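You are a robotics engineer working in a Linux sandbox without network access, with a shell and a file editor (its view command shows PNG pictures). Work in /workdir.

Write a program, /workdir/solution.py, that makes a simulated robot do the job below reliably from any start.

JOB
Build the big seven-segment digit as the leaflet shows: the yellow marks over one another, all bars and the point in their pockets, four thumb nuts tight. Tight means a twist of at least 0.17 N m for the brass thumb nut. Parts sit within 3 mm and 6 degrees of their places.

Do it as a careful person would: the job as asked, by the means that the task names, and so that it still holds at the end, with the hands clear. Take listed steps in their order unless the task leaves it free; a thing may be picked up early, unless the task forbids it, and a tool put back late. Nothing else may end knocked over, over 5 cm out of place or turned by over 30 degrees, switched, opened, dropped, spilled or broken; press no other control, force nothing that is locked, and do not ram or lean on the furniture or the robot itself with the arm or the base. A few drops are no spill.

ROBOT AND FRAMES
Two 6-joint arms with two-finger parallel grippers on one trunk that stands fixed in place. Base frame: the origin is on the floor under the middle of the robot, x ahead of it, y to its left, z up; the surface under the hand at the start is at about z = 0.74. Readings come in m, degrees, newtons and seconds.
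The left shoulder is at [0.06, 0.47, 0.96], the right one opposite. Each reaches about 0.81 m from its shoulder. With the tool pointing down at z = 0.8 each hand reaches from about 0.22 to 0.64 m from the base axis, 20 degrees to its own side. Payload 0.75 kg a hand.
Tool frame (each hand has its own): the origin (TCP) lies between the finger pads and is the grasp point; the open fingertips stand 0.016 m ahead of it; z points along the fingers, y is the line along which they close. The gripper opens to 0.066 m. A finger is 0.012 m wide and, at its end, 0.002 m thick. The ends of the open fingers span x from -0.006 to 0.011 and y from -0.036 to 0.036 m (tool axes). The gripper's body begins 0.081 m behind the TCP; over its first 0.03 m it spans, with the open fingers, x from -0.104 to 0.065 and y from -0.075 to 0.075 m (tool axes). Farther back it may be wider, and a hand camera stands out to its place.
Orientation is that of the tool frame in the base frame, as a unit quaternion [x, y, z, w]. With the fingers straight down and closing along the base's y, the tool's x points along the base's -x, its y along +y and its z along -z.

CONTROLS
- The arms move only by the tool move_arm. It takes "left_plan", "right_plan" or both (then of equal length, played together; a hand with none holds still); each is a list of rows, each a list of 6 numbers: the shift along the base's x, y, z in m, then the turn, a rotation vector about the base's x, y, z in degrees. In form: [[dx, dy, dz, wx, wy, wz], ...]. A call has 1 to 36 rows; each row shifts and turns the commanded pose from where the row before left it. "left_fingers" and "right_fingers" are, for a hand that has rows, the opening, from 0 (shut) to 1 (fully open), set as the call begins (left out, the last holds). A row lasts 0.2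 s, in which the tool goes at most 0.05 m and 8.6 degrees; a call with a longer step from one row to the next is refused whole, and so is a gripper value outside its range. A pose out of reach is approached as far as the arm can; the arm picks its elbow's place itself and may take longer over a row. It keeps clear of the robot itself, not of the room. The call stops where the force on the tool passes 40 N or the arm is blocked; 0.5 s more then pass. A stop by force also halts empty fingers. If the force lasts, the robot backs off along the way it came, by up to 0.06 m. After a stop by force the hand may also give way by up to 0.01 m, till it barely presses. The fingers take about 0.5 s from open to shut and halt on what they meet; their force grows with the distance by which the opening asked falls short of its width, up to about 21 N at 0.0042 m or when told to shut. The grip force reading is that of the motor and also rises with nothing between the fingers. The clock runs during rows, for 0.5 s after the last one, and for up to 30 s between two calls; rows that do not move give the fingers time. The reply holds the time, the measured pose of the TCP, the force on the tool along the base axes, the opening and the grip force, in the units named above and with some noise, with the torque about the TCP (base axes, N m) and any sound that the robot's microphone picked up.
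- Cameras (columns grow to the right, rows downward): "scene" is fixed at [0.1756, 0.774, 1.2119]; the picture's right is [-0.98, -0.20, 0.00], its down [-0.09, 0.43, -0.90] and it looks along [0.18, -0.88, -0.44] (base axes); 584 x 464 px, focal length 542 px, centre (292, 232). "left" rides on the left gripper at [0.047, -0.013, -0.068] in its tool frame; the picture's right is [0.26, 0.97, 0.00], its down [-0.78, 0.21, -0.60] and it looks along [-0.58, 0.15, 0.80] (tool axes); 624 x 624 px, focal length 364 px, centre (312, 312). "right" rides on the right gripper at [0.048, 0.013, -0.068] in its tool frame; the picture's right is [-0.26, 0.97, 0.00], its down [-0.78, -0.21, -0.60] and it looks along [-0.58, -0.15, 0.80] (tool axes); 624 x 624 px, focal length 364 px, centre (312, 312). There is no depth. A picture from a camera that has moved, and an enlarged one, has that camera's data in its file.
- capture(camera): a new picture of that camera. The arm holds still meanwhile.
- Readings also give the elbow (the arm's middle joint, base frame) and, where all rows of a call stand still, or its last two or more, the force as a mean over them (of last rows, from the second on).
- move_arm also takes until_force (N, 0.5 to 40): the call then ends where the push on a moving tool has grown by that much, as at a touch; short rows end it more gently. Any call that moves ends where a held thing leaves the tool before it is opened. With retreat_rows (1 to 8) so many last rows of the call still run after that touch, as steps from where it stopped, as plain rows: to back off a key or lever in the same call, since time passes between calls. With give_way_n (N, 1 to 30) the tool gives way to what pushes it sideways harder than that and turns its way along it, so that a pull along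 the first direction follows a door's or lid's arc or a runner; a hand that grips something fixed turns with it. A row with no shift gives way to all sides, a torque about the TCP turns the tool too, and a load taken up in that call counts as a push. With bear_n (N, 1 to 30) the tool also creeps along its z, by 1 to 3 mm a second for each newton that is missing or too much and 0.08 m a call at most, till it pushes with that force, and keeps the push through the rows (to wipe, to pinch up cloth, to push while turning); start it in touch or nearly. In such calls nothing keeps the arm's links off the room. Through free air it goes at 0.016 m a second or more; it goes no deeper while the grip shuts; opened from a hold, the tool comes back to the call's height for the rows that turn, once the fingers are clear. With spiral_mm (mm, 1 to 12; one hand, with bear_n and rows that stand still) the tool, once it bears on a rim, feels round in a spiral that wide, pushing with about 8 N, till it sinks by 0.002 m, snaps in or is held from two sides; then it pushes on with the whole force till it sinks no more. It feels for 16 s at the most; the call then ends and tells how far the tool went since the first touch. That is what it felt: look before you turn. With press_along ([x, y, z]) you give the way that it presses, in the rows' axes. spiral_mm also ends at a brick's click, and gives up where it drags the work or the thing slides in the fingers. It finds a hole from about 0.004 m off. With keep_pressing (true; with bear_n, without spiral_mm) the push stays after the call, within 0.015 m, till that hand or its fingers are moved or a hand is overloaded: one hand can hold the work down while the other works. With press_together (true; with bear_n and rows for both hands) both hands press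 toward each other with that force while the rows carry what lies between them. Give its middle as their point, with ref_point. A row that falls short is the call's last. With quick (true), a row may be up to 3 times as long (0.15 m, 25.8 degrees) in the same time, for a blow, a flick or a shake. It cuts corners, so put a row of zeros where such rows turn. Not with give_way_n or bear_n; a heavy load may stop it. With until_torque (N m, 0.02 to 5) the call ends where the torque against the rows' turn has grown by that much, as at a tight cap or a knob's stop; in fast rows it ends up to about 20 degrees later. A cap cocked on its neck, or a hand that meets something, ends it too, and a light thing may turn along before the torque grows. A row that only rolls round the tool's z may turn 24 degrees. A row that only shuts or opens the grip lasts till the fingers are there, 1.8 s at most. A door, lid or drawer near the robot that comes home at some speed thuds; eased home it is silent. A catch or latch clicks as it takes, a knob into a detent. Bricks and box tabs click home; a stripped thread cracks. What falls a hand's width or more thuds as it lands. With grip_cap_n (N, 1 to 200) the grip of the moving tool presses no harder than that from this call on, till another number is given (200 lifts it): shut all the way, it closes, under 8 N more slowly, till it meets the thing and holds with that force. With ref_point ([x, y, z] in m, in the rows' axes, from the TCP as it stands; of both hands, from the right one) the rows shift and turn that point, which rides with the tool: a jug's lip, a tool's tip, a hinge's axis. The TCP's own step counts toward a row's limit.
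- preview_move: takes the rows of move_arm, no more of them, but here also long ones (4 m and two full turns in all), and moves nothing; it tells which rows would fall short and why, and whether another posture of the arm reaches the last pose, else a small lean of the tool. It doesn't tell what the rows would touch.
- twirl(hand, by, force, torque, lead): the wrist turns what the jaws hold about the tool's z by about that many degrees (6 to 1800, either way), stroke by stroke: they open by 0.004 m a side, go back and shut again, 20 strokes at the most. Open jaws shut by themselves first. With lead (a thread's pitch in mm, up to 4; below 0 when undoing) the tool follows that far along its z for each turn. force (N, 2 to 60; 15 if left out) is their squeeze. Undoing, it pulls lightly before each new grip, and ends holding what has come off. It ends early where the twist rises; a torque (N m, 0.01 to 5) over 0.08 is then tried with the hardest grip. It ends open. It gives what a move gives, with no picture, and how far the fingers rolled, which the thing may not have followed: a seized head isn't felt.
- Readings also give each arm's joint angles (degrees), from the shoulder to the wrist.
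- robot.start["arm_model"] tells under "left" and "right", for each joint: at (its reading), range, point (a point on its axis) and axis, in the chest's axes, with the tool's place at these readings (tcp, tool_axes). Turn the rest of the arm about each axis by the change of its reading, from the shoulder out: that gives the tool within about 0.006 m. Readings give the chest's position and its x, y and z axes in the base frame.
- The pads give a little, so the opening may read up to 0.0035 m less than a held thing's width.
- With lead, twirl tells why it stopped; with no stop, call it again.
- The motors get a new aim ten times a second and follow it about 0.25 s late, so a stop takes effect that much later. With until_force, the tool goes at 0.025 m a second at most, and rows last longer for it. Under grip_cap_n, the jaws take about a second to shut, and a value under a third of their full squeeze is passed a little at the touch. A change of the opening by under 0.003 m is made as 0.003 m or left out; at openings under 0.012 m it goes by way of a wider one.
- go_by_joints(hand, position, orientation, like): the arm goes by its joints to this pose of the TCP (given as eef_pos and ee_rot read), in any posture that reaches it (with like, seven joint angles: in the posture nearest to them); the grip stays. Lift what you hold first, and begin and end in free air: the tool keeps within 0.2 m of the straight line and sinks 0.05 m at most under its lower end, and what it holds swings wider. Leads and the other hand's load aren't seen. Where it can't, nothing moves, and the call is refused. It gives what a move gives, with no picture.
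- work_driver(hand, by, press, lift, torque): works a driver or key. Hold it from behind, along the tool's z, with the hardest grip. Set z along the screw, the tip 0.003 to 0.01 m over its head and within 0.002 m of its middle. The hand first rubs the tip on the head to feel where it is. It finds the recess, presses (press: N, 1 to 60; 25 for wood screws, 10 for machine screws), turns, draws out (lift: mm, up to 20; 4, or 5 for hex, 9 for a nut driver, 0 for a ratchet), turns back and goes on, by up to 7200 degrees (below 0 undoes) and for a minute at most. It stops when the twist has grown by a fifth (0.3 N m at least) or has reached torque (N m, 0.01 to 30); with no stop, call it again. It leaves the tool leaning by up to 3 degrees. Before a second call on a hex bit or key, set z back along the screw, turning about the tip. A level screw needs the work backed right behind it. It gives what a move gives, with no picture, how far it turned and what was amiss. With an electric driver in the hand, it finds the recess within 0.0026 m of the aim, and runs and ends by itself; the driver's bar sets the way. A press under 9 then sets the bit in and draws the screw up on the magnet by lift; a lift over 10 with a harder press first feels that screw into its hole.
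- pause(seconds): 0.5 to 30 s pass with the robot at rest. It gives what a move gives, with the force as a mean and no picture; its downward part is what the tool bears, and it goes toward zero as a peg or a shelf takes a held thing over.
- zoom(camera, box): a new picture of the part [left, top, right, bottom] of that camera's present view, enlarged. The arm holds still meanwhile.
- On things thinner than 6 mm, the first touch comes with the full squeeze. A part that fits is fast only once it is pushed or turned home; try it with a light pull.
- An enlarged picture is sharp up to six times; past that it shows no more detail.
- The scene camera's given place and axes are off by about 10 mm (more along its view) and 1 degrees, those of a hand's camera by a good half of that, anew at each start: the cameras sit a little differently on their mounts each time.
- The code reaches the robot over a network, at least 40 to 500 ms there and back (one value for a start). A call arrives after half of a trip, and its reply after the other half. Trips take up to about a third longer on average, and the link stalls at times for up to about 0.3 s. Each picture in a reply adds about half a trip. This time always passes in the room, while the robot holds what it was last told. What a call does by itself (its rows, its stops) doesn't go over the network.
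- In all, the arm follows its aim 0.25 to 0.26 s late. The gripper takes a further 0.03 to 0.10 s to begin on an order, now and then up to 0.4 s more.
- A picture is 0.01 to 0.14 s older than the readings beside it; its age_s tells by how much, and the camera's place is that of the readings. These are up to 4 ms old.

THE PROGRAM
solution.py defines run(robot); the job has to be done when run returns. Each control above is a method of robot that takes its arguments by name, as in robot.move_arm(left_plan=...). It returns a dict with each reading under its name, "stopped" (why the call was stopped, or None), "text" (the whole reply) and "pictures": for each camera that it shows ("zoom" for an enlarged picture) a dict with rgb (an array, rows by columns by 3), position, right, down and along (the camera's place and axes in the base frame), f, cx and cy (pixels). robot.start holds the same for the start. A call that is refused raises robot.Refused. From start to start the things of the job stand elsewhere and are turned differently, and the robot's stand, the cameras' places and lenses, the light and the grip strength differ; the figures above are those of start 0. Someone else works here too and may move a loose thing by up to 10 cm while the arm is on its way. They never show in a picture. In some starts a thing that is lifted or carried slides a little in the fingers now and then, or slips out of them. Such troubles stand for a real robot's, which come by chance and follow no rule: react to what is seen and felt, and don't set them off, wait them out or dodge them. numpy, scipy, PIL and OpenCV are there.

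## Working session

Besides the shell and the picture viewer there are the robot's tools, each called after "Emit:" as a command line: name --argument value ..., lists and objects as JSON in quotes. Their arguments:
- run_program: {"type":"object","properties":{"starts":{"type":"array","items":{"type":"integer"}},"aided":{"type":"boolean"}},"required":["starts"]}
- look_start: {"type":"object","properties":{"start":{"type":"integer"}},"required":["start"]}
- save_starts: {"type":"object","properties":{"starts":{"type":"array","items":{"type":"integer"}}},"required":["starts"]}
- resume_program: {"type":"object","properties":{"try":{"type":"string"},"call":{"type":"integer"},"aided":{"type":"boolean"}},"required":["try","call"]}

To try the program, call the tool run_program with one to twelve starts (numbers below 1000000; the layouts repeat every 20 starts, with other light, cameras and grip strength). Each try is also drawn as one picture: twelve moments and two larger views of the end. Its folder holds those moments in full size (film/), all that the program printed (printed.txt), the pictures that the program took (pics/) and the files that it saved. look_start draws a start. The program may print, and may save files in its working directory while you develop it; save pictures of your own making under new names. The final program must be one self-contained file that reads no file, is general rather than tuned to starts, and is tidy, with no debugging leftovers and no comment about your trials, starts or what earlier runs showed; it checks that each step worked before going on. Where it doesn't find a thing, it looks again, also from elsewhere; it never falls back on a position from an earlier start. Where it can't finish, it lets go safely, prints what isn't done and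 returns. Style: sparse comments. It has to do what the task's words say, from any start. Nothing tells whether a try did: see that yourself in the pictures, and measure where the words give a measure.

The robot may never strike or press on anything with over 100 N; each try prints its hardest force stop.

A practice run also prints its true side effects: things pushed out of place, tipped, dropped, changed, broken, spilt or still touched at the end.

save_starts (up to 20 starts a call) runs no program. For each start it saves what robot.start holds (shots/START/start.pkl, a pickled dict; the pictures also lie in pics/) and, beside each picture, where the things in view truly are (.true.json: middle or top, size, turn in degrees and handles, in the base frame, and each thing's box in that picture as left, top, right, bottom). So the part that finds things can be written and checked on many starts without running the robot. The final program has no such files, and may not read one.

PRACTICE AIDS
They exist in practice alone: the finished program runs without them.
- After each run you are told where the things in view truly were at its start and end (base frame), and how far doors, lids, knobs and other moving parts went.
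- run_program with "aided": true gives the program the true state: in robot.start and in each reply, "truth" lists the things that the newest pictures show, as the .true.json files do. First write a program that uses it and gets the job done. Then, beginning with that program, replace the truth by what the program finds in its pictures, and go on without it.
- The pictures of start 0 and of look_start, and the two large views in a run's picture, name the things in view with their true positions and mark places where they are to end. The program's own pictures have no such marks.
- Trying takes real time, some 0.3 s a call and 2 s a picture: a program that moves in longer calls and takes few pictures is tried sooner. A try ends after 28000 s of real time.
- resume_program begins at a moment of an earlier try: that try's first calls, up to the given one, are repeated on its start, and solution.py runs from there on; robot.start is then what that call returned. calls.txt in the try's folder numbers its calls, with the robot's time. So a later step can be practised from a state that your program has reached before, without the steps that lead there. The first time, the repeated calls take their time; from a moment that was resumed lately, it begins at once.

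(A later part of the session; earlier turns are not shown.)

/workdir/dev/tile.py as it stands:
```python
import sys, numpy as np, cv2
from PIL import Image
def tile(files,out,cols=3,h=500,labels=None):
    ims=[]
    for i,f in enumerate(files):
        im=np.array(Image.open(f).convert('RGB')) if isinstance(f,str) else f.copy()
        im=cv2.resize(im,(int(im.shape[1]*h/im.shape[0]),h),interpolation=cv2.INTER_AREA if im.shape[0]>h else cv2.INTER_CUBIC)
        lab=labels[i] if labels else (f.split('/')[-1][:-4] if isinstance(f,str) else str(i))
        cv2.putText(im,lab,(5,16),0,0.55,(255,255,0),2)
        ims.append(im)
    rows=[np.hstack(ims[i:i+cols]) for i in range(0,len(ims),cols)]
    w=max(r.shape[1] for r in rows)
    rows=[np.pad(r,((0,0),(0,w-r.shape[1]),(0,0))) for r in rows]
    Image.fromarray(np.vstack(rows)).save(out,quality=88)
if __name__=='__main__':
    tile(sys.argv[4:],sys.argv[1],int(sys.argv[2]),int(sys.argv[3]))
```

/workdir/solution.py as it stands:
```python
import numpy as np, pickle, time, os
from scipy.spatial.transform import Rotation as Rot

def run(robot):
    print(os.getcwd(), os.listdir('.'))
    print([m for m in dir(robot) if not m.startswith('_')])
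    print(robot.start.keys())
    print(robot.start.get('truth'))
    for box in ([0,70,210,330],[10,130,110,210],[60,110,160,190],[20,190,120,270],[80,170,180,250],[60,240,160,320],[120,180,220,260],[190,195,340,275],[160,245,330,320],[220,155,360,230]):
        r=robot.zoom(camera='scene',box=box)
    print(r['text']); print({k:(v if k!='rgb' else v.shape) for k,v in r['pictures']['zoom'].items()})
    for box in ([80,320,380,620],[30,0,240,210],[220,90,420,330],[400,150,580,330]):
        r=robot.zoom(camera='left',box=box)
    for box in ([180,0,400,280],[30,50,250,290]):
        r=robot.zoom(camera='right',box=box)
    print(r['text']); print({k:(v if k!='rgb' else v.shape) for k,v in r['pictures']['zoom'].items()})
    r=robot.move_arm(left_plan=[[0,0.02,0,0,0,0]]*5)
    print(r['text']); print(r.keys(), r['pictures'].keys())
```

View /workdir/view/a.jpg

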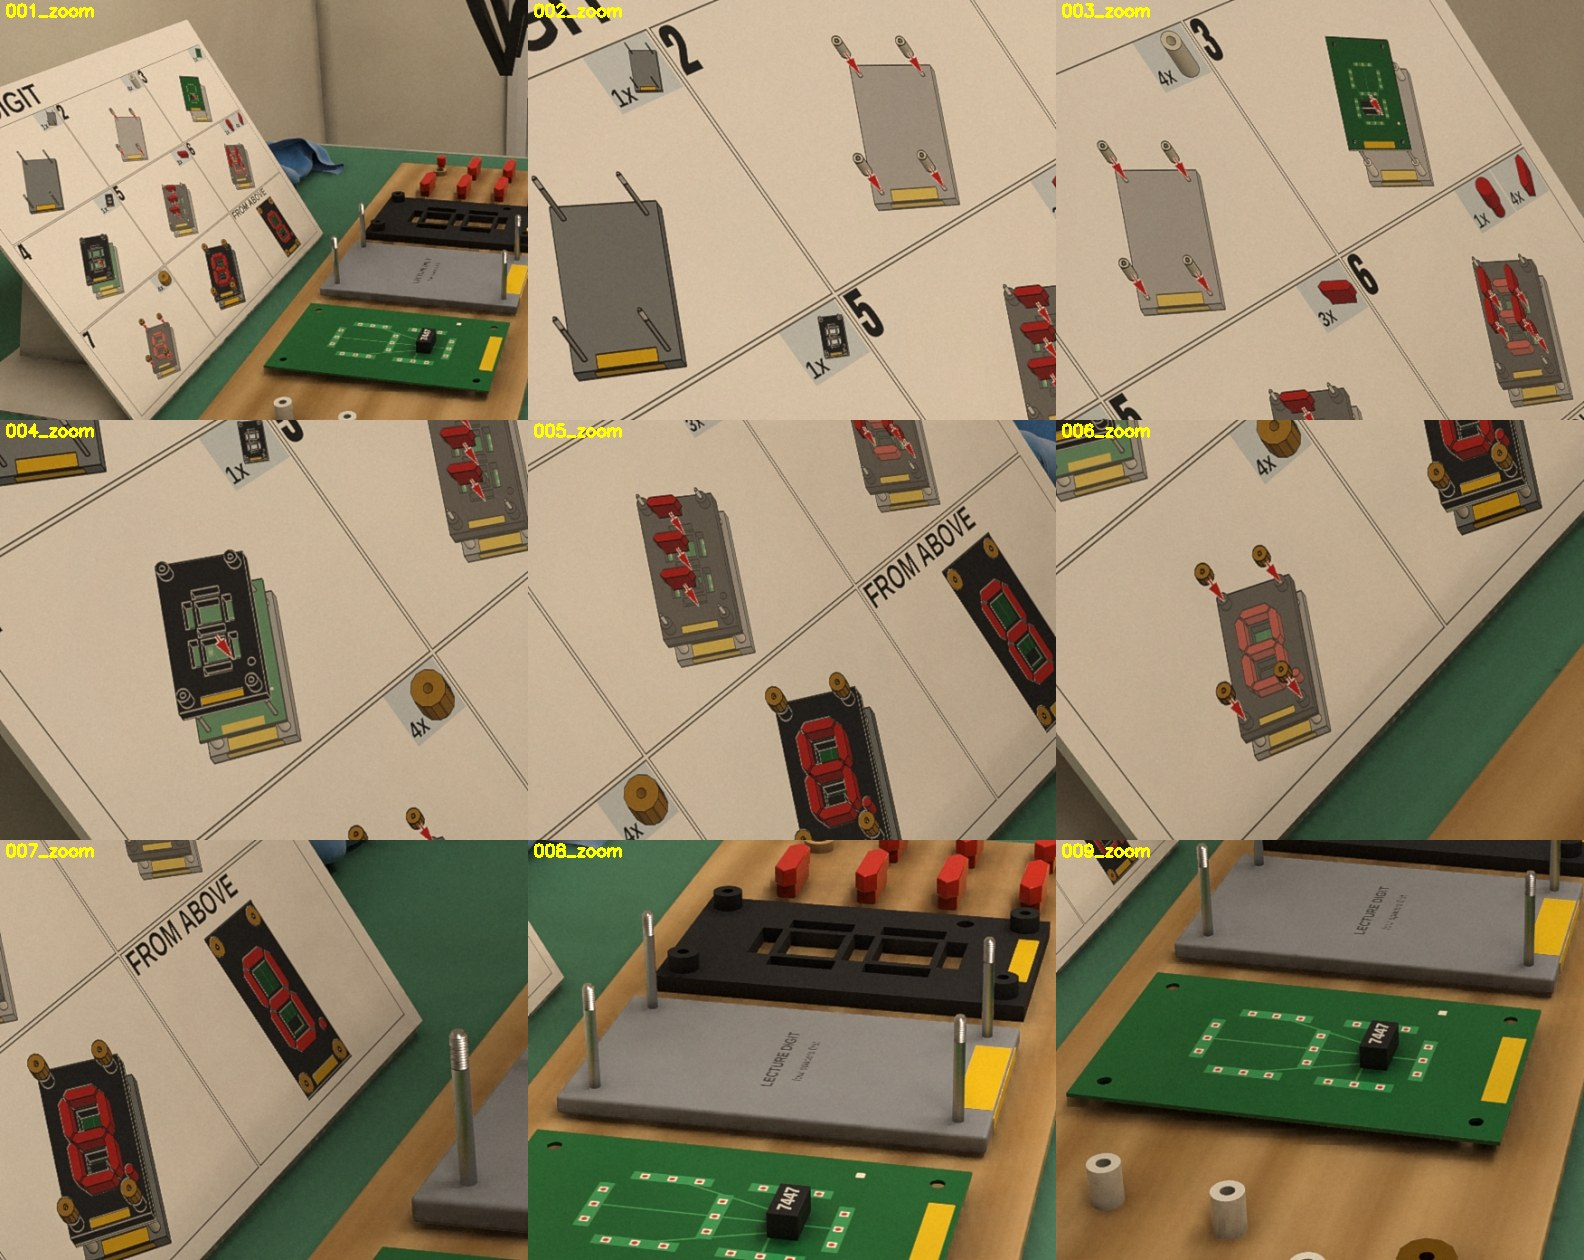

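```bash
cd /workdir; python3 dev/tile.py view/a.jpg 3 560 $(ls runs/003_start0/pics/*zoom*.png | tail -7 | grep -v 011)
```

```text
(no output)
```

View /workdir/view/a.jpg

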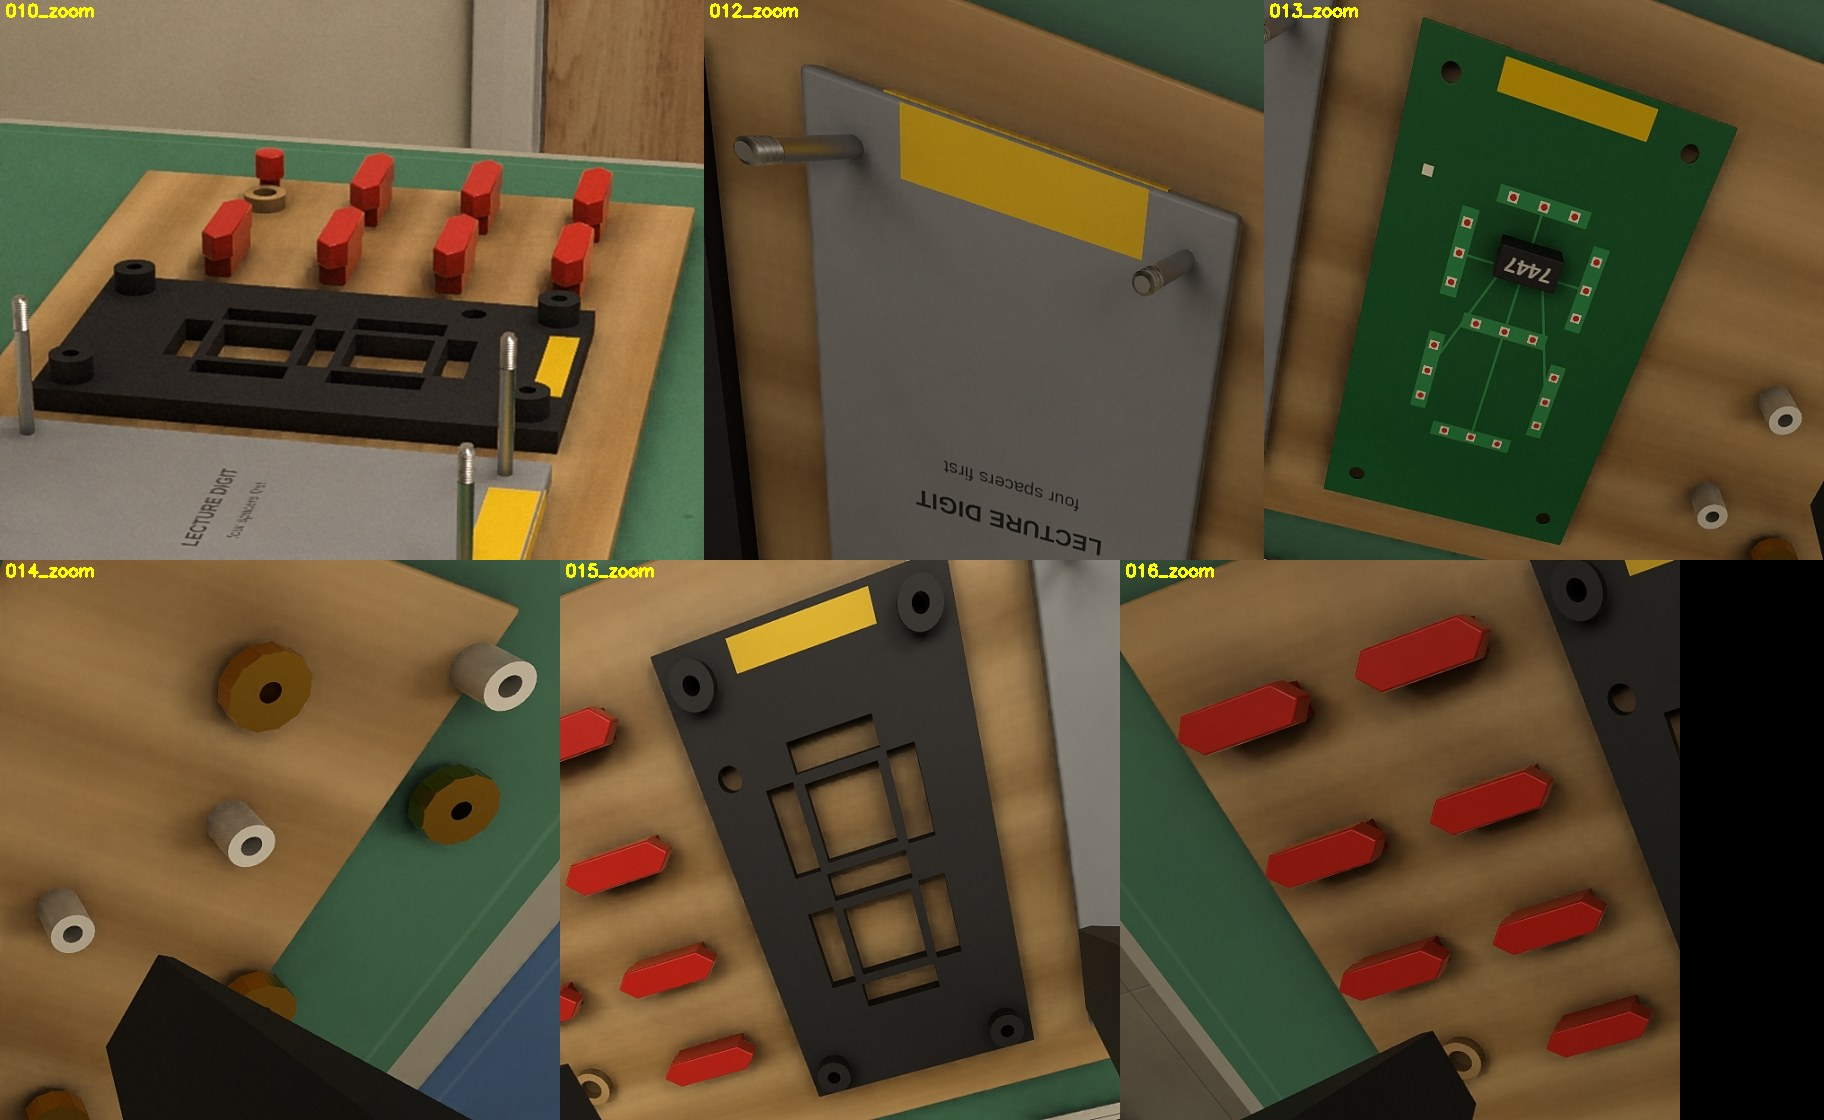

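```bash
cd /workdir
cat > dev/head.py <<'E'
import numpy as np, pickle, time, os
from scipy.spatial.transform import Rotation as Rot
LOG=[]
class Rec:
    def __init__(s,robot):
        s.r=robot; s.start=robot.start; s.Refused=robot.Refused; s.n=0
        s.add('start',{},robot.start)
    def add(s,name,kw,r):
        d={k:v for k,v in r.items() if k!='pictures'}
        d['pictures']={c:{a:b for a,b in p.items() if a!='rgb'} for c,p in r['pictures'].items()}
        LOG.append((name,kw,d))
    def __getattr__(s,name):
        def f(**kw):
            r=getattr(s.r,name)(**kw); s.add(name,kw,r); return r
        return f
    def save(s):
        pickle.dump(LOG,open('log.pkl','wb'))
DOWN=Rot.from_quat([0,1,0,0])
class Arm:
    def __init__(s,robot,side):
        s.robot=robot; s.side=side; s.r=robot.start
        s.p=np.array(s.r[side+'_eef_pos']); s.R=Rot.from_quat(s.r[side+'_ee_rot'])
    def go(s,p=None,R=None,n=None,still=0,**kw):
        p=s.p if p is None else np.array(p,float); R=s.R if R is None else R
        d=p-s.p; w=(R*s.R.inv()).as_rotvec(degrees=True)
        n=n or int(max(1,np.ceil(np.linalg.norm(d)/0.03),np.ceil(np.linalg.norm(w)/7)))
        rows=[[*(d/n),*(w/n)]]*n+[[0]*6]*still
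        rows=[[float(x) for x in r] for r in rows]
        s.r=s.robot.move_arm(**{s.side+'_plan':rows},**kw)
        s.p=p; s.R=R
        LOG[-1][2]['cmd']=(s.side,p.copy(),R.as_quat())
        return s.r
    def pos(s): return np.array(s.r[s.side+'_eef_pos'])
    def rot(s): return Rot.from_quat(s.r[s.side+'_ee_rot'])
def ori(yaw=0,pitch=0,roll=0):
    return Rot.from_euler('z',yaw,degrees=True)*DOWN*Rot.from_euler('yx',[pitch,roll],degrees=True)
E
cat dev/head.py > solution.py; cat >> solution.py <<'E'
def run(robot):
    robot=Rec(robot)
    try: main(robot)
    finally: robot.save()
def main(robot):
    L=Arm(robot,'left'); R=Arm(robot,'right')
    R.go([0.30,-0.40,1.0])
    L.go([0.36,0.075,0.92],ori())
    t=time.time()
    for ax in range(3):
        for sg,n in ((1,10),(-1,16),(1,6)):
            for i in range(n):
                d=np.zeros(3); d[ax]=sg*0.001
                L.go(L.p+d)
    print('steps',time.time()-t)
    for i in range(3): robot.pause(seconds=1.0)
    t=time.time()
    for p,o in [([0.36,0.075,0.92],ori()),([0.40,0.075,0.92],ori(0,-30)),([0.40,0.075,0.92],ori(0,30)),([0.38,0.075,0.90],ori(90)),([0.38,0.075,0.90],ori(-90)),
                ([0.33,-0.03,0.90],ori()),([0.33,-0.08,0.90],ori(0)),([0.38,-0.08,0.90],ori(-90)),([0.30,-0.08,0.86],ori(0)),([0.44,-0.08,0.86],ori(0)),([0.34,0.075,0.83],ori()),([0.36,0.075,0.92],ori())]:
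        L.go(p,o,still=2); robot.capture(camera='left')
    print('pics',time.time()-t)
    L.go([0.30,0.3,1.0],ori())
    for p,o in [([0.36,-0.235,0.92],ori()),([0.40,-0.235,0.92],ori(0,-30)),([0.40,-0.235,0.92],ori(0,30)),([0.38,-0.235,0.90],ori(90)),([0.38,-0.235,0.90],ori(-90)),
                ([0.33,-0.13,0.90],ori()),([0.33,-0.08,0.90],ori(0)),([0.38,-0.08,0.90],ori(90)),([0.30,-0.08,0.86],ori(0)),([0.44,-0.08,0.86],ori(0)),([0.34,-0.235,0.83],ori()),([0.36,-0.235,0.92],ori())]:
        R.go(p,o,still=2); robot.capture(camera='right')
E
```

```text
(no output)
```

Emit:
run_program --starts '[0]'

```text
start 0: the program ran to its end; ended at 158 s after 150 calls; force stops 0; side effects: none; picture: runs/004_start0/film.png
truly, at the start (base frame, m): green lamp board middle [0.385, 0.075, 0.765], turned -90.0 degrees; black reflector middle [0.385, -0.235, 0.759], turned -90.0 degrees; red decimal point middle [0.452, -0.435, 0.76], turned 37.0 degrees; red segment bar middle [0.295, -0.345, 0.76], turned -90.0 degrees; red segment bar middle [0.295, -0.42, 0.76], turned -90.0 degrees; red segment bar middle [0.347, -0.345, 0.76], turned -90.0 degrees; red segment bar middle [0.347, -0.42, 0.76], turned -90.0 degrees; red segment bar middle [0.399, -0.345, 0.76], turned -90.0 degrees; red segment bar middle [0.399, -0.42, 0.76], turned -90.0 degrees; red segment bar middle [0.451, -0.345, 0.76], turned -90.0 degrees; white spacer middle [0.385, 0.21, 0.759], turned -107.0 degrees; white spacer middle [0.445, 0.201, 0.759], turned 56.0 degrees; white spacer middle [0.338, 0.251, 0.759], turned -104.0 degrees; white spacer middle [0.269, 0.297, 0.759], turned -108.0 degrees; brass thumb nut middle [0.293, 0.231, 0.756], turned 104.0 degrees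; brass thumb nut middle [0.31, 0.321, 0.747], turned -73.0 degrees
truly, at the end (base frame, m): green lamp board middle [0.385, 0.075, 0.765], turned -90.0 degrees; black reflector middle [0.385, -0.235, 0.759], turned -90.0 degrees; red decimal point middle [0.452, -0.435, 0.76], turned 37.0 degrees; red segment bar middle [0.295, -0.345, 0.76], turned -90.0 degrees; red segment bar middle [0.295, -0.42, 0.76], turned -90.0 degrees; red segment bar middle [0.347, -0.345, 0.76], turned -90.0 degrees; red segment bar middle [0.347, -0.42, 0.76], turned -90.0 degrees; red segment bar middle [0.399, -0.345, 0.76], turned -90.0 degrees; red segment bar middle [0.399, -0.42, 0.76], turned -90.0 degrees; red segment bar middle [0.451, -0.345, 0.76], turned -90.0 degrees; white spacer middle [0.385, 0.21, 0.759], turned -107.0 degrees; white spacer middle [0.445, 0.201, 0.759], turned 56.0 degrees; white spacer middle [0.338, 0.251, 0.759], turned -104.0 degrees; white spacer middle [0.269, 0.297, 0.759], turned -108.0 degrees; brass thumb nut middle [0.293, 0.231, 0.756], turned 104.0 degrees; brass thumb nut middle [0.31, 0.321, 0.747], turned -73.0 degrees
steps 34.18858814239502
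pics 19.43580174446106
```

```bash
cd /workdir; python3 - <<'E'
import pickle, numpy as np
np.set_printoptions(suppress=True,linewidth=200,precision=1)
L=pickle.load(open('runs/004_start0/log.pkl','rb'))
for n,kw,r in L[2:102]:
    if 'cmd' in r:
        c=r['cmd'][1]
    print(n[:4],r['time'],(c-[0.36,0.075,0.92])*1000,(np.array(r['left_eef_pos'])-[0.36,0.075,0.92])*1000,r['left_joint angles'],r['left_force'])
E
```

```text
move 3.6 [0. 0. 0.] [-1.9  1.3  6.5] [52.9, 29.2, 0.0, 73.5, 0.1, 76.5, 52.8] [0.6, -0.6, 2.1]
move 4.4 [1. 0. 0.] [-2.3  1.3  5. ] [52.9, 29.4, 0.0, 73.6, 0.1, 76.4, 52.7] [-1.4, 0.8, 1.0]
move 5.2 [2. 0. 0.] [-2.1  2.   2.1] [52.8, 29.7, 0.0, 73.6, 0.1, 76.5, 52.5] [-3.9, 4.1, 0.1]
move 6.0 [3. 0. 0.] [-2.1  2.   1.4] [52.8, 29.8, 0.0, 73.6, 0.1, 76.5, 52.5] [-3.1, 3.6, -0.7]
move 6.8 [4. 0. 0.] [-1.1  2.8  1.4] [52.7, 29.9, 0.0, 73.5, 0.1, 76.6, 52.4] [-3.7, 4.9, -1.1]
move 7.6 [5. 0. 0.] [-0.2  2.5  1. ] [52.6, 30.1, 0.0, 73.3, 0.1, 76.6, 52.3] [-3.6, 4.9, -0.6]
move 8.4 [6. 0. 0.] [0.8 2.2 1. ] [52.5, 30.3, 0.0, 72.9, 0.1, 76.8, 52.2] [-5.2, 4.5, -1.0]
move 9.2 [7. 0. 0.] [1.5 2.1 0.5] [52.4, 30.4, 0.0, 72.8, 0.1, 76.8, 52.2] [-4.6, 4.9, -0.6]
move 10.0 [8. 0. 0.] [3.5 2.3 0.8] [52.3, 30.6, 0.0, 72.4, 0.1, 77.0, 52.0] [-3.9, 4.3, -1.6]
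move 10.8 [9. 0. 0.] [4.4 2.5 1. ] [52.2, 30.7, 0.0, 72.1, 0.1, 77.2, 51.9] [-4.1, 4.8, -1.9]
move 11.6 [10.  0.  0.] [4.8 2.6 1.3] [52.1, 30.7, 0.0, 72.1, 0.1, 77.2, 51.8] [-3.5, 3.2, -0.2]
move 12.4 [9. 0. 0.] [5.6 2.9 1.1] [52.0, 30.7, 0.0, 72.1, 0.1, 77.2, 51.8] [-1.8, 2.5, -0.2]
move 13.3 [8. 0. 0.] [5.7 2.8 1.1] [52.0, 30.8, 0.0, 72.0, 0.1, 77.2, 51.8] [-1.2, 1.5, 0.2]
move 14.1 [7. 0. 0.] [5.7 2.8 1.1] [52.0, 30.8, 0.0, 72.0, 0.1, 77.2, 51.8] [-1.6, 0.6, -0.3]
move 14.9 [6. 0. 0.] [6.  2.4 1.1] [52.0, 30.8, 0.0, 72.1, 0.1, 77.0, 51.8] [0.6, -1.4, 2.3]
move 15.7 [5. 0. 0.] [5.8 2.3 1. ] [52.0, 30.8, 0.0, 72.1, 0.1, 77.0, 51.8] [2.2, -1.2, 0.2]
move 16.5 [4. 0. 0.] [5.4 1.9 0.9] [52.1, 30.8, 0.0, 72.1, 0.1, 77.0, 51.8] [1.8, -1.2, 1.1]
move 17.3 [3. 0. 0.] [5.  1.7 0.8] [52.1, 30.8, 0.0, 72.1, 0.1, 77.0, 51.9] [2.7, -3.7, 1.3]
move 18.1 [2. 0. 0.] [ 3.2  2.1 -1.6] [52.3, 30.7, 0.0, 72.6, 0.1, 76.8, 52.0] [3.1, -3.8, 0.3]
move 18.9 [1. 0. 0.] [ 2.3  1.9 -2. ] [52.4, 30.7, 0.0, 72.7, 0.2, 76.7, 52.1] [2.8, -3.3, 1.2]
move 19.7 [0. 0. 0.] [ 1.6  2.7 -3.9] [52.4, 30.7, 0.0, 73.1, 0.2, 76.5, 52.1] [3.7, -4.0, 0.6]
move 20.5 [-1.  0.  0.] [ 0.9  2.6 -4.2] [52.5, 30.7, 0.0, 73.2, 0.2, 76.5, 52.1] [4.2, -4.7, 0.4]
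move 21.3 [-2.  0.  0.] [-0.1  2.4 -4.9] [52.6, 30.7, 0.0, 73.3, 0.2, 76.4, 52.2] [4.2, -4.7, 0.0]
move 22.1 [-3.  0.  0.] [-1.1  3.2 -6.8] [52.6, 30.7, 0.0, 73.7, 0.2, 76.2, 52.3] [4.7, -5.4, -0.1]
move 22.9 [-4.  0.  0.] [-2.9  2.8 -7.2] [52.8, 30.6, 0.0, 73.9, 0.2, 76.1, 52.4] [4.7, -4.5, -0.2]
move 23.8 [-5.  0.  0.] [-4.   3.4 -6.8] [52.9, 30.4, 0.0, 74.2, 0.2, 76.0, 52.5] [4.6, -4.3, 0.5]
move 24.6 [-6.  0.  0.] [-5.   3.4 -6.5] [53.0, 30.2, 0.0, 74.5, 0.2, 76.0, 52.6] [5.0, -4.3, -0.2]
move 25.4 [-5.  0.  0.] [-5.   3.3 -6.5] [53.0, 30.2, 0.0, 74.5, 0.2, 75.9, 52.7] [3.7, -4.2, -0.5]
move 26.2 [-4.  0.  0.] [-5.2  3.5 -6.4] [53.0, 30.2, 0.0, 74.5, 0.2, 76.0, 52.7] [0.1, -2.1, -0.9]
move 27.0 [-3.  0.  0.] [-5.2  3.5 -6.3] [53.0, 30.2, 0.0, 74.5, 0.2, 76.0, 52.7] [0.9, -0.8, -0.3]
move 27.9 [-2.  0.  0.] [-5.2  3.4 -6.1] [53.0, 30.1, 0.0, 74.5, 0.2, 76.0, 52.7] [0.0, -1.1, -1.0]
move 28.6 [-1.  0.  0.] [-5.2  3.5 -6. ] [53.0, 30.1, 0.0, 74.5, 0.2, 76.1, 52.7] [-0.3, 0.4, -0.2]
move 29.4 [0. 0. 0.] [-5.4  3.6 -5.4] [53.0, 30.1, 0.0, 74.4, 0.2, 76.2, 52.7] [-2.7, 2.1, -2.0]
move 30.2 [0. 1. 0.] [-5.3  3.5 -5.2] [53.0, 30.1, 0.0, 74.3, 0.2, 76.2, 52.7] [-0.9, -0.2, -1.5]
move 31.1 [0. 2. 0.] [-3.9  3.7 -5. ] [52.9, 30.1, 0.0, 74.3, 0.2, 76.2, 52.6] [0.9, -0.8, -1.6]
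move 31.9 [0. 3. 0.] [-3.5  3.7 -4.9] [52.8, 30.1, 0.0, 74.3, 0.2, 76.1, 52.5] [2.8, -3.4, 0.1]
move 32.6 [0. 4. 0.] [-3.   4.  -4.8] [52.7, 30.1, 0.0, 74.4, 0.2, 76.0, 52.4] [2.8, -5.1, -0.2]
move 33.4 [0. 5. 0.] [-3.7  5.6 -6.9] [52.7, 30.0, 0.0, 74.9, 0.2, 75.8, 52.4] [3.8, -6.2, 0.4]
move 34.2 [0. 6. 0.] [-3.7  5.7 -6.9] [52.7, 30.0, 0.0, 74.9, 0.2, 75.8, 52.4] [3.9, -5.9, -0.9]
move 35.0 [0. 7. 0.] [-3.1  7.3 -6.5] [52.5, 29.8, 0.0, 75.1, 0.2, 75.7, 52.2] [3.0, -5.8, -0.7]
move 35.8 [0. 8. 0.] [-3.1  7.4 -6.5] [52.5, 29.8, 0.0, 75.2, 0.2, 75.7, 52.2] [3.6, -5.9, 0.0]
move 36.6 [0. 9. 0.] [-2.6  9.5 -6.9] [52.3, 29.6, 0.0, 75.6, 0.2, 75.5, 52.1] [4.4, -6.2, -0.9]
move 37.4 [ 0. 10.  0.] [-3.1  9.8 -6.1] [52.3, 29.3, 0.0, 75.8, 0.2, 75.5, 52.0] [4.4, -5.4, -0.7]
move 38.2 [0. 9. 0.] [-3.3 10.4 -6.7] [52.3, 29.3, 0.0, 76.0, 0.2, 75.4, 52.0] [3.5, -4.4, -0.7]
move 39.0 [0. 8. 0.] [-3.3 10.5 -6.6] [52.3, 29.3, 0.0, 76.0, 0.2, 75.4, 52.0] [0.6, -1.5, -1.7]
move 39.8 [0. 7. 0.] [-3.6 10.8 -6.4] [52.3, 29.3, 0.0, 76.0, 0.2, 75.5, 52.0] [-0.4, 0.4, -1.5]
move 40.6 [0. 6. 0.] [-3.5 10.8 -6.2] [52.3, 29.3, 0.0, 76.0, 0.2, 75.5, 52.0] [-1.5, 2.0, -0.6]
move 41.5 [0. 5. 0.] [-2.8  9.8 -4.2] [52.3, 29.3, 0.0, 75.6, 0.2, 75.7, 52.0] [-1.8, 2.9, -0.6]
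move 42.3 [0. 4. 0.] [-2.9  9.6 -3.7] [52.3, 29.3, 0.0, 75.5, 0.2, 75.8, 52.0] [-2.7, 3.4, -1.7]
move 43.1 [0. 3. 0.] [-1.4  7.9 -0.7] [52.3, 29.3, 0.0, 74.9, 0.2, 76.0, 52.0] [-2.9, 3.1, -1.1]
move 43.9 [0. 2. 0.] [-1.4  7.8 -0.6] [52.3, 29.3, 0.0, 74.9, 0.2, 76.0, 52.0] [-2.1, 4.3, -1.2]
move 44.6 [0. 1. 0.] [-1.5  6.7  0.6] [52.4, 29.3, 0.0, 74.6, 0.2, 76.1, 52.0] [-2.9, 5.8, -0.9]
move 45.5 [0. 0. 0.] [-1.4  5.5 -0.2] [52.5, 29.5, 0.0, 74.4, 0.2, 76.2, 52.1] [-3.4, 4.8, 0.0]
move 46.3 [ 0. -1.  0.] [-1.5  4.4  0.4] [52.5, 29.7, 0.0, 74.0, 0.2, 76.3, 52.2] [-4.3, 5.5, -1.6]
move 47.1 [ 0. -2.  0.] [-1.5  4.2  0.1] [52.6, 29.7, 0.0, 74.0, 0.2, 76.3, 52.2] [-3.1, 5.4, -1.1]
move 47.9 [ 0. -3.  0.] [-1.2  3.   0.7] [52.6, 29.9, 0.0, 73.6, 0.2, 76.5, 52.3] [-4.2, 4.3, -0.9]
move 48.7 [ 0. -4.  0.] [-0.9  1.2 -0.3] [52.7, 30.2, 0.0, 73.2, 0.2, 76.5, 52.4] [-2.7, 4.9, -1.3]
move 49.5 [ 0. -5.  0.] [-1.   0.8  0.6] [52.7, 30.3, 0.0, 73.0, 0.2, 76.7, 52.4] [-3.7, 5.5, -0.9]
move 50.3 [ 0. -6.  0.] [-0.8 -0.3  0.8] [52.8, 30.5, 0.0, 72.5, 0.2, 77.0, 52.5] [-3.2, 5.6, -0.3]
move 51.1 [ 0. -5.  0.] [-0.8 -0.5  0.9] [52.8, 30.5, 0.0, 72.5, 0.2, 77.0, 52.5] [-3.8, 5.0, -0.8]
move 51.9 [ 0. -4.  0.] [-0.6 -0.8  0.9] [52.8, 30.5, 0.0, 72.5, 0.2, 76.9, 52.5] [-1.2, 0.4, 0.3]
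move 52.7 [ 0. -3.  0.] [-0.6 -1.   0.9] [52.8, 30.5, 0.0, 72.5, 0.2, 76.8, 52.5] [0.5, -1.7, 0.6]
move 53.5 [ 0. -2.  0.] [-0.6 -1.   0.8] [52.8, 30.5, 0.0, 72.5, 0.2, 76.8, 52.5] [1.1, -1.3, 0.5]
move 54.3 [ 0. -1.  0.] [-0.8 -0.8  0.1] [52.8, 30.5, 0.0, 72.6, 0.2, 76.8, 52.5] [2.3, -3.7, 1.7]
move 55.1 [0. 0. 0.] [-1.3  0.1 -1.7] [52.8, 30.5, 0.0, 73.0, 0.2, 76.5, 52.5] [2.9, -3.1, 0.6]
move 55.9 [0. 0. 1.] [-1.3  0.2 -1.8] [52.8, 30.5, 0.0, 73.0, 0.2, 76.5, 52.5] [2.9, -3.1, 0.1]
move 56.7 [0. 0. 2.] [-1.5  0.5 -1.8] [52.8, 30.5, 0.0, 73.1, 0.2, 76.6, 52.5] [2.3, -3.1, -0.5]
move 57.5 [0. 0. 3.] [-1.8  1.1 -1.8] [52.8, 30.5, 0.0, 73.1, 0.2, 76.7, 52.5] [2.3, -3.2, 0.1]
move 58.3 [0. 0. 4.] [-2.3  1.5 -1.9] [52.8, 30.5, 0.0, 73.1, 0.2, 77.0, 52.5] [0.6, -2.1, -1.3]
move 59.1 [0. 0. 5.] [-2.7  2.3 -1.7] [52.8, 30.5, 0.0, 73.1, 0.2, 77.2, 52.5] [-0.2, -0.1, -1.3]
move 59.9 [0. 0. 6.] [-3.1  2.9 -1.3] [52.8, 30.5, 0.0, 73.1, 0.2, 77.4, 52.5] [-0.6, 0.6, -1.5]
move 60.7 [0. 0. 7.] [-3.   2.8 -1.1] [52.8, 30.4, 0.0, 73.0, 0.2, 77.4, 52.5] [0.7, -0.9, -1.6]
move 61.5 [0. 0. 8.] [-3.2  3.2 -0.9] [52.8, 30.4, 0.0, 73.0, 0.2, 77.6, 52.5] [-0.2, 0.2, -1.6]
move 62.3 [0. 0. 9.] [-3.6  3.3 -0.7] [52.8, 30.4, 0.0, 73.0, 0.2, 77.7, 52.5] [-0.3, -0.6, -3.2]
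move 63.1 [ 0.  0. 10.] [-3.7  3.8  0. ] [52.8, 30.4, 0.0, 72.9, 0.2, 78.0, 52.5] [-0.7, 1.4, -2.7]
move 63.9 [0. 0. 9.] [-3.6  3.6  0.3] [52.8, 30.4, 0.0, 72.8, 0.2, 78.0, 52.5] [0.9, -0.9, -0.4]
move 64.7 [0. 0. 8.] [-3.2  2.6  0.4] [52.8, 30.4, 0.0, 72.8, 0.2, 77.7, 52.5] [0.8, -1.3, -0.6]
move 65.5 [0. 0. 7.] [-2.5  2.1  0.6] [52.8, 30.4, 0.0, 72.8, 0.2, 77.5, 52.5] [2.0, -3.2, -0.4]
move 66.3 [0. 0. 6.] [-2.5  2.1  0.6] [52.8, 30.3, 0.0, 72.8, 0.2, 77.5, 52.5] [2.2, -2.5, -1.4]
move 67.1 [0. 0. 5.] [-2.2  1.7  0.7] [52.8, 30.3, 0.0, 72.8, 0.2, 77.4, 52.5] [1.6, -2.1, 0.7]
move 67.9 [0. 0. 4.] [-2.   1.7  0.7] [52.8, 30.3, 0.0, 72.9, 0.2, 77.3, 52.5] [1.4, -3.1, -0.9]
move 68.7 [0. 0. 3.] [-1.9  1.6 -0.3] [52.8, 30.3, 0.0, 73.1, 0.2, 76.9, 52.5] [3.2, -3.8, 1.8]
move 69.5 [0. 0. 2.] [-1.9  1.5 -0.4] [52.8, 30.3, 0.0, 73.1, 0.2, 76.8, 52.5] [1.7, -3.0, 0.7]
move 70.3 [0. 0. 1.] [-1.7  1.2 -0.6] [52.8, 30.3, 0.0, 73.2, 0.2, 76.6, 52.5] [3.2, -3.3, -0.1]
move 71.1 [0. 0. 0.] [-2.   1.3 -1.9] [52.8, 30.3, 0.0, 73.4, 0.2, 76.4, 52.5] [3.2, -4.2, 0.0]
move 71.9 [ 0.  0. -1.] [-1.8  1.1 -2.2] [52.8, 30.3, 0.0, 73.5, 0.2, 76.2, 52.5] [1.8, -3.2, 0.2]
move 72.7 [ 0.  0. -2.] [-2.2  1.6 -3.1] [52.8, 30.3, 0.0, 73.7, 0.2, 76.1, 52.5] [2.7, -3.9, 0.0]
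move 73.5 [ 0.  0. -3.] [-2.   1.3 -3.5] [52.8, 30.3, 0.0, 73.8, 0.2, 75.9, 52.5] [2.9, -3.2, 0.5]
move 74.3 [ 0.  0. -4.] [-2.   1.3 -3.6] [52.8, 30.3, 0.0, 73.8, 0.2, 75.9, 52.5] [0.9, -1.3, 0.3]
move 75.1 [ 0.  0. -5.] [-1.9  1.  -4.2] [52.8, 30.3, 0.0, 73.9, 0.2, 75.7, 52.5] [1.8, -2.8, 1.4]
move 75.9 [ 0.  0. -6.] [-1.9  1.  -4.3] [52.8, 30.3, 0.0, 73.9, 0.2, 75.6, 52.5] [1.8, -2.1, 0.1]
move 76.7 [ 0.  0. -5.] [-1.9  1.  -4.4] [52.8, 30.3, 0.0, 73.9, 0.2, 75.6, 52.5] [1.1, -2.3, 0.0]
move 77.5 [ 0.  0. -4.] [-2.   1.1 -4.4] [52.8, 30.3, 0.0, 74.0, 0.2, 75.6, 52.5] [1.7, -1.4, 1.3]
move 78.3 [ 0.  0. -3.] [-2.1  1.3 -4.5] [52.8, 30.3, 0.0, 74.0, 0.2, 75.7, 52.5] [-0.1, -1.2, 0.4]
move 79.1 [ 0.  0. -2.] [-2.7  2.5 -4.4] [52.8, 30.3, 0.0, 74.0, 0.2, 76.0, 52.5] [-0.5, 0.4, -0.8]
move 79.9 [ 0.  0. -1.] [-2.8  2.7 -4.3] [52.8, 30.3, 0.0, 74.0, 0.2, 76.1, 52.5] [0.6, 0.0, -0.7]
move 80.7 [0. 0. 0.] [-3.2  3.2 -4.4] [52.8, 30.3, 0.0, 73.9, 0.2, 76.4, 52.5] [-1.4, 2.7, -1.7]
paus 82.3 [0. 0. 0.] [-3.   3.  -4.1] [52.8, 30.2, 0.0, 73.9, 0.2, 76.4, 52.5] [-1.7, 1.1, -0.5]
paus 83.8 [0. 0. 0.] [-3.1  3.1 -3.7] [52.8, 30.2, 0.0, 73.9, 0.2, 76.4, 52.5] [-1.3, 1.8, -1.6]
paus 85.5 [0. 0. 0.] [-3.   2.9 -3.4] [52.8, 30.2, 0.0, 73.8, 0.2, 76.4, 52.5] [-1.2, 1.3, -1.1]
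```

```bash
cd /workdir; python3 - <<'E'
import pickle, numpy as np
from scipy.spatial.transform import Rotation as Rot
np.set_printoptions(suppress=True,linewidth=200,precision=4)
# bring each start's model to zero angles
for side in ('left','right'):
  for s in (0,1,2,5):
    d=pickle.load(open(f'shots/{s}/start.pkl','rb'))
    m=d['arm_model'][side]
    P=np.array(m['point']);A=np.array(m['axis']);t=np.array(m['tcp']);T=np.array(m['tool_axes']).T
    for j in range(7):
        if j==2: continue
        R=Rot.from_rotvec(-A[j]/np.linalg.norm(A[j])*np.radians(m['at'][j])).as_matrix()
        P[j+1:]=(P[j+1:]-P[j])@R.T+P[j]; A[j+1:]=A[j+1:]@R.T; t=R@(t-P[j])+P[j]; T=R@T
    print(side,s,P[[0,1,3,4,5,6]].ravel(),t, d['chest position'])
    if s==0: print(A[[0,1,3,4,5,6]].ravel(),T.ravel())
for s in range(20):
    d=pickle.load(open(f'shots/{s}/start.pkl','rb'))
    o=[]
    for side in ('left','right'):
        p=d['pictures'][side]; R=Rot.from_quat(d[side+'_ee_rot'])
        o+=[R.inv().apply(p['position']-d[side+'_eef_pos']),R.inv().apply(p['along']),p['f']]
    if s<6: print(s,*o)
    else: print(o[2],o[5],end='; ')
E
python3 dev/tile.py view/a.jpg 4 400 $(ls runs/004_start0/pics/*.png | grep -v 000_ | sed -n '1p;2p;3p;4p;9p;10p;11p;13p;16p;20p;21p;23p')
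```

```text
left 0 [ 0.06    0.47   -0.0481  0.06    0.47    0.      0.1196  0.47    0.3     0.1196  0.47    0.5     0.1195  0.47    0.6     0.1195  0.47    0.7047] [0.1195 0.4701 0.7998] [-0.0001, 0.0, 0.9602]
[ 0.      0.     -1.      0.0001  1.0001  0.      0.0001  1.0001 -0.      0.      0.     -1.      0.0001  1.      0.     -0.0001 -0.     -1.    ] [ 1.      0.0009 -0.0007 -0.0009  1.      0.      0.0007  0.      1.    ]
left 1 [ 0.06    0.47   -0.048   0.06    0.47    0.      0.1196  0.47    0.3     0.1196  0.4701  0.5     0.1195  0.47    0.6     0.1195  0.4699  0.7047] [0.1194 0.4699 0.7997] [0.0, -0.0002, 0.9599]
left 2 [ 0.06    0.47   -0.0481  0.06    0.47    0.      0.1195  0.47    0.3     0.1195  0.47    0.5001  0.1195  0.4699  0.6     0.1195  0.47    0.7049] [0.1194 0.4699 0.7998] [-0.0001, -0.0001, 0.96]
left 5 [ 0.06    0.47   -0.048   0.06    0.47    0.      0.1195  0.47    0.3     0.1195  0.47    0.5001  0.1195  0.47    0.6     0.1195  0.47    0.7048] [0.1194 0.47   0.7998] [-0.0001, -0.0001, 0.96]
right 0 [ 0.06   -0.47   -0.048   0.06   -0.47   -0.      0.1196 -0.47    0.3     0.1196 -0.47    0.4999  0.1196 -0.4699  0.6     0.1196 -0.47    0.7047] [ 0.1196 -0.4699  0.7997] [-0.0001, 0.0, 0.9602]
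[ 0.      0.      1.     -0.      1.      0.     -0.      1.      0.     -0.     -0.      1.     -0.0002  1.      0.     -0.0001 -0.      1.    ] [ 1.     -0.001  -0.0009  0.001   1.     -0.      0.001   0.0001  1.    ]
right 1 [ 0.06   -0.47   -0.0481  0.06   -0.47    0.      0.1196 -0.47    0.3     0.1195 -0.47    0.5     0.1196 -0.47    0.6     0.1196 -0.47    0.7047] [ 0.1195 -0.47    0.7997] [0.0, -0.0002, 0.9599]
right 2 [ 0.06   -0.47   -0.048   0.06   -0.47    0.      0.1196 -0.47    0.3     0.1195 -0.47    0.5     0.1195 -0.47    0.6     0.1195 -0.47    0.7049] [ 0.1195 -0.47    0.7999] [-0.0001, -0.0001, 0.96]
right 5 [ 0.06   -0.47   -0.0481  0.06   -0.47   -0.      0.1196 -0.47    0.3     0.1196 -0.4701  0.5     0.1196 -0.47    0.6     0.1197 -0.4699  0.7047] [ 0.1195 -0.47    0.7998] [-0.0001, -0.0001, 0.96]
0 [ 0.0477 -0.0128 -0.0678] [-0.5756  0.153   0.8033] 364.5 [ 0.0477  0.013  -0.0675] [-0.5763 -0.1524  0.8029] 364.5
1 [ 0.0475 -0.0122 -0.068 ] [-0.5768  0.1527  0.8026] 364.5 [ 0.0472  0.0128 -0.0676] [-0.5754 -0.153   0.8035] 364.5
2 [ 0.0475 -0.0124 -0.0681] [-0.5767  0.1521  0.8026] 364.5 [ 0.0474  0.0129 -0.0677] [-0.5768 -0.1538  0.8022] 364.5
3 [ 0.0473 -0.0121 -0.0679] [-0.5774  0.1527  0.8021] 364.5 [ 0.0471  0.0126 -0.0674] [-0.5793 -0.1536  0.8005] 364.5
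4 [ 0.0477 -0.0126 -0.0679] [-0.577   0.1516  0.8025] 364.5 [ 0.0473  0.0132 -0.0676] [-0.5753 -0.1536  0.8035] 364.5
5 [ 0.0471 -0.0127 -0.0677] [-0.5758  0.1522  0.8033] 364.5 [ 0.0473  0.0124 -0.0673] [-0.5771 -0.1538  0.802 ] 364.5
364.5 364.5; 364.5 364.5; 364.5 364.5; 364.5 364.5; 364.5 364.5; 364.5 364.5; 364.5 364.5; 364.5 364.5; 364.5 364.5; 364.5 364.5; 364.5 364.5; 364.5 364.5; 364.5 364.5; 364.5 364.5; 
```

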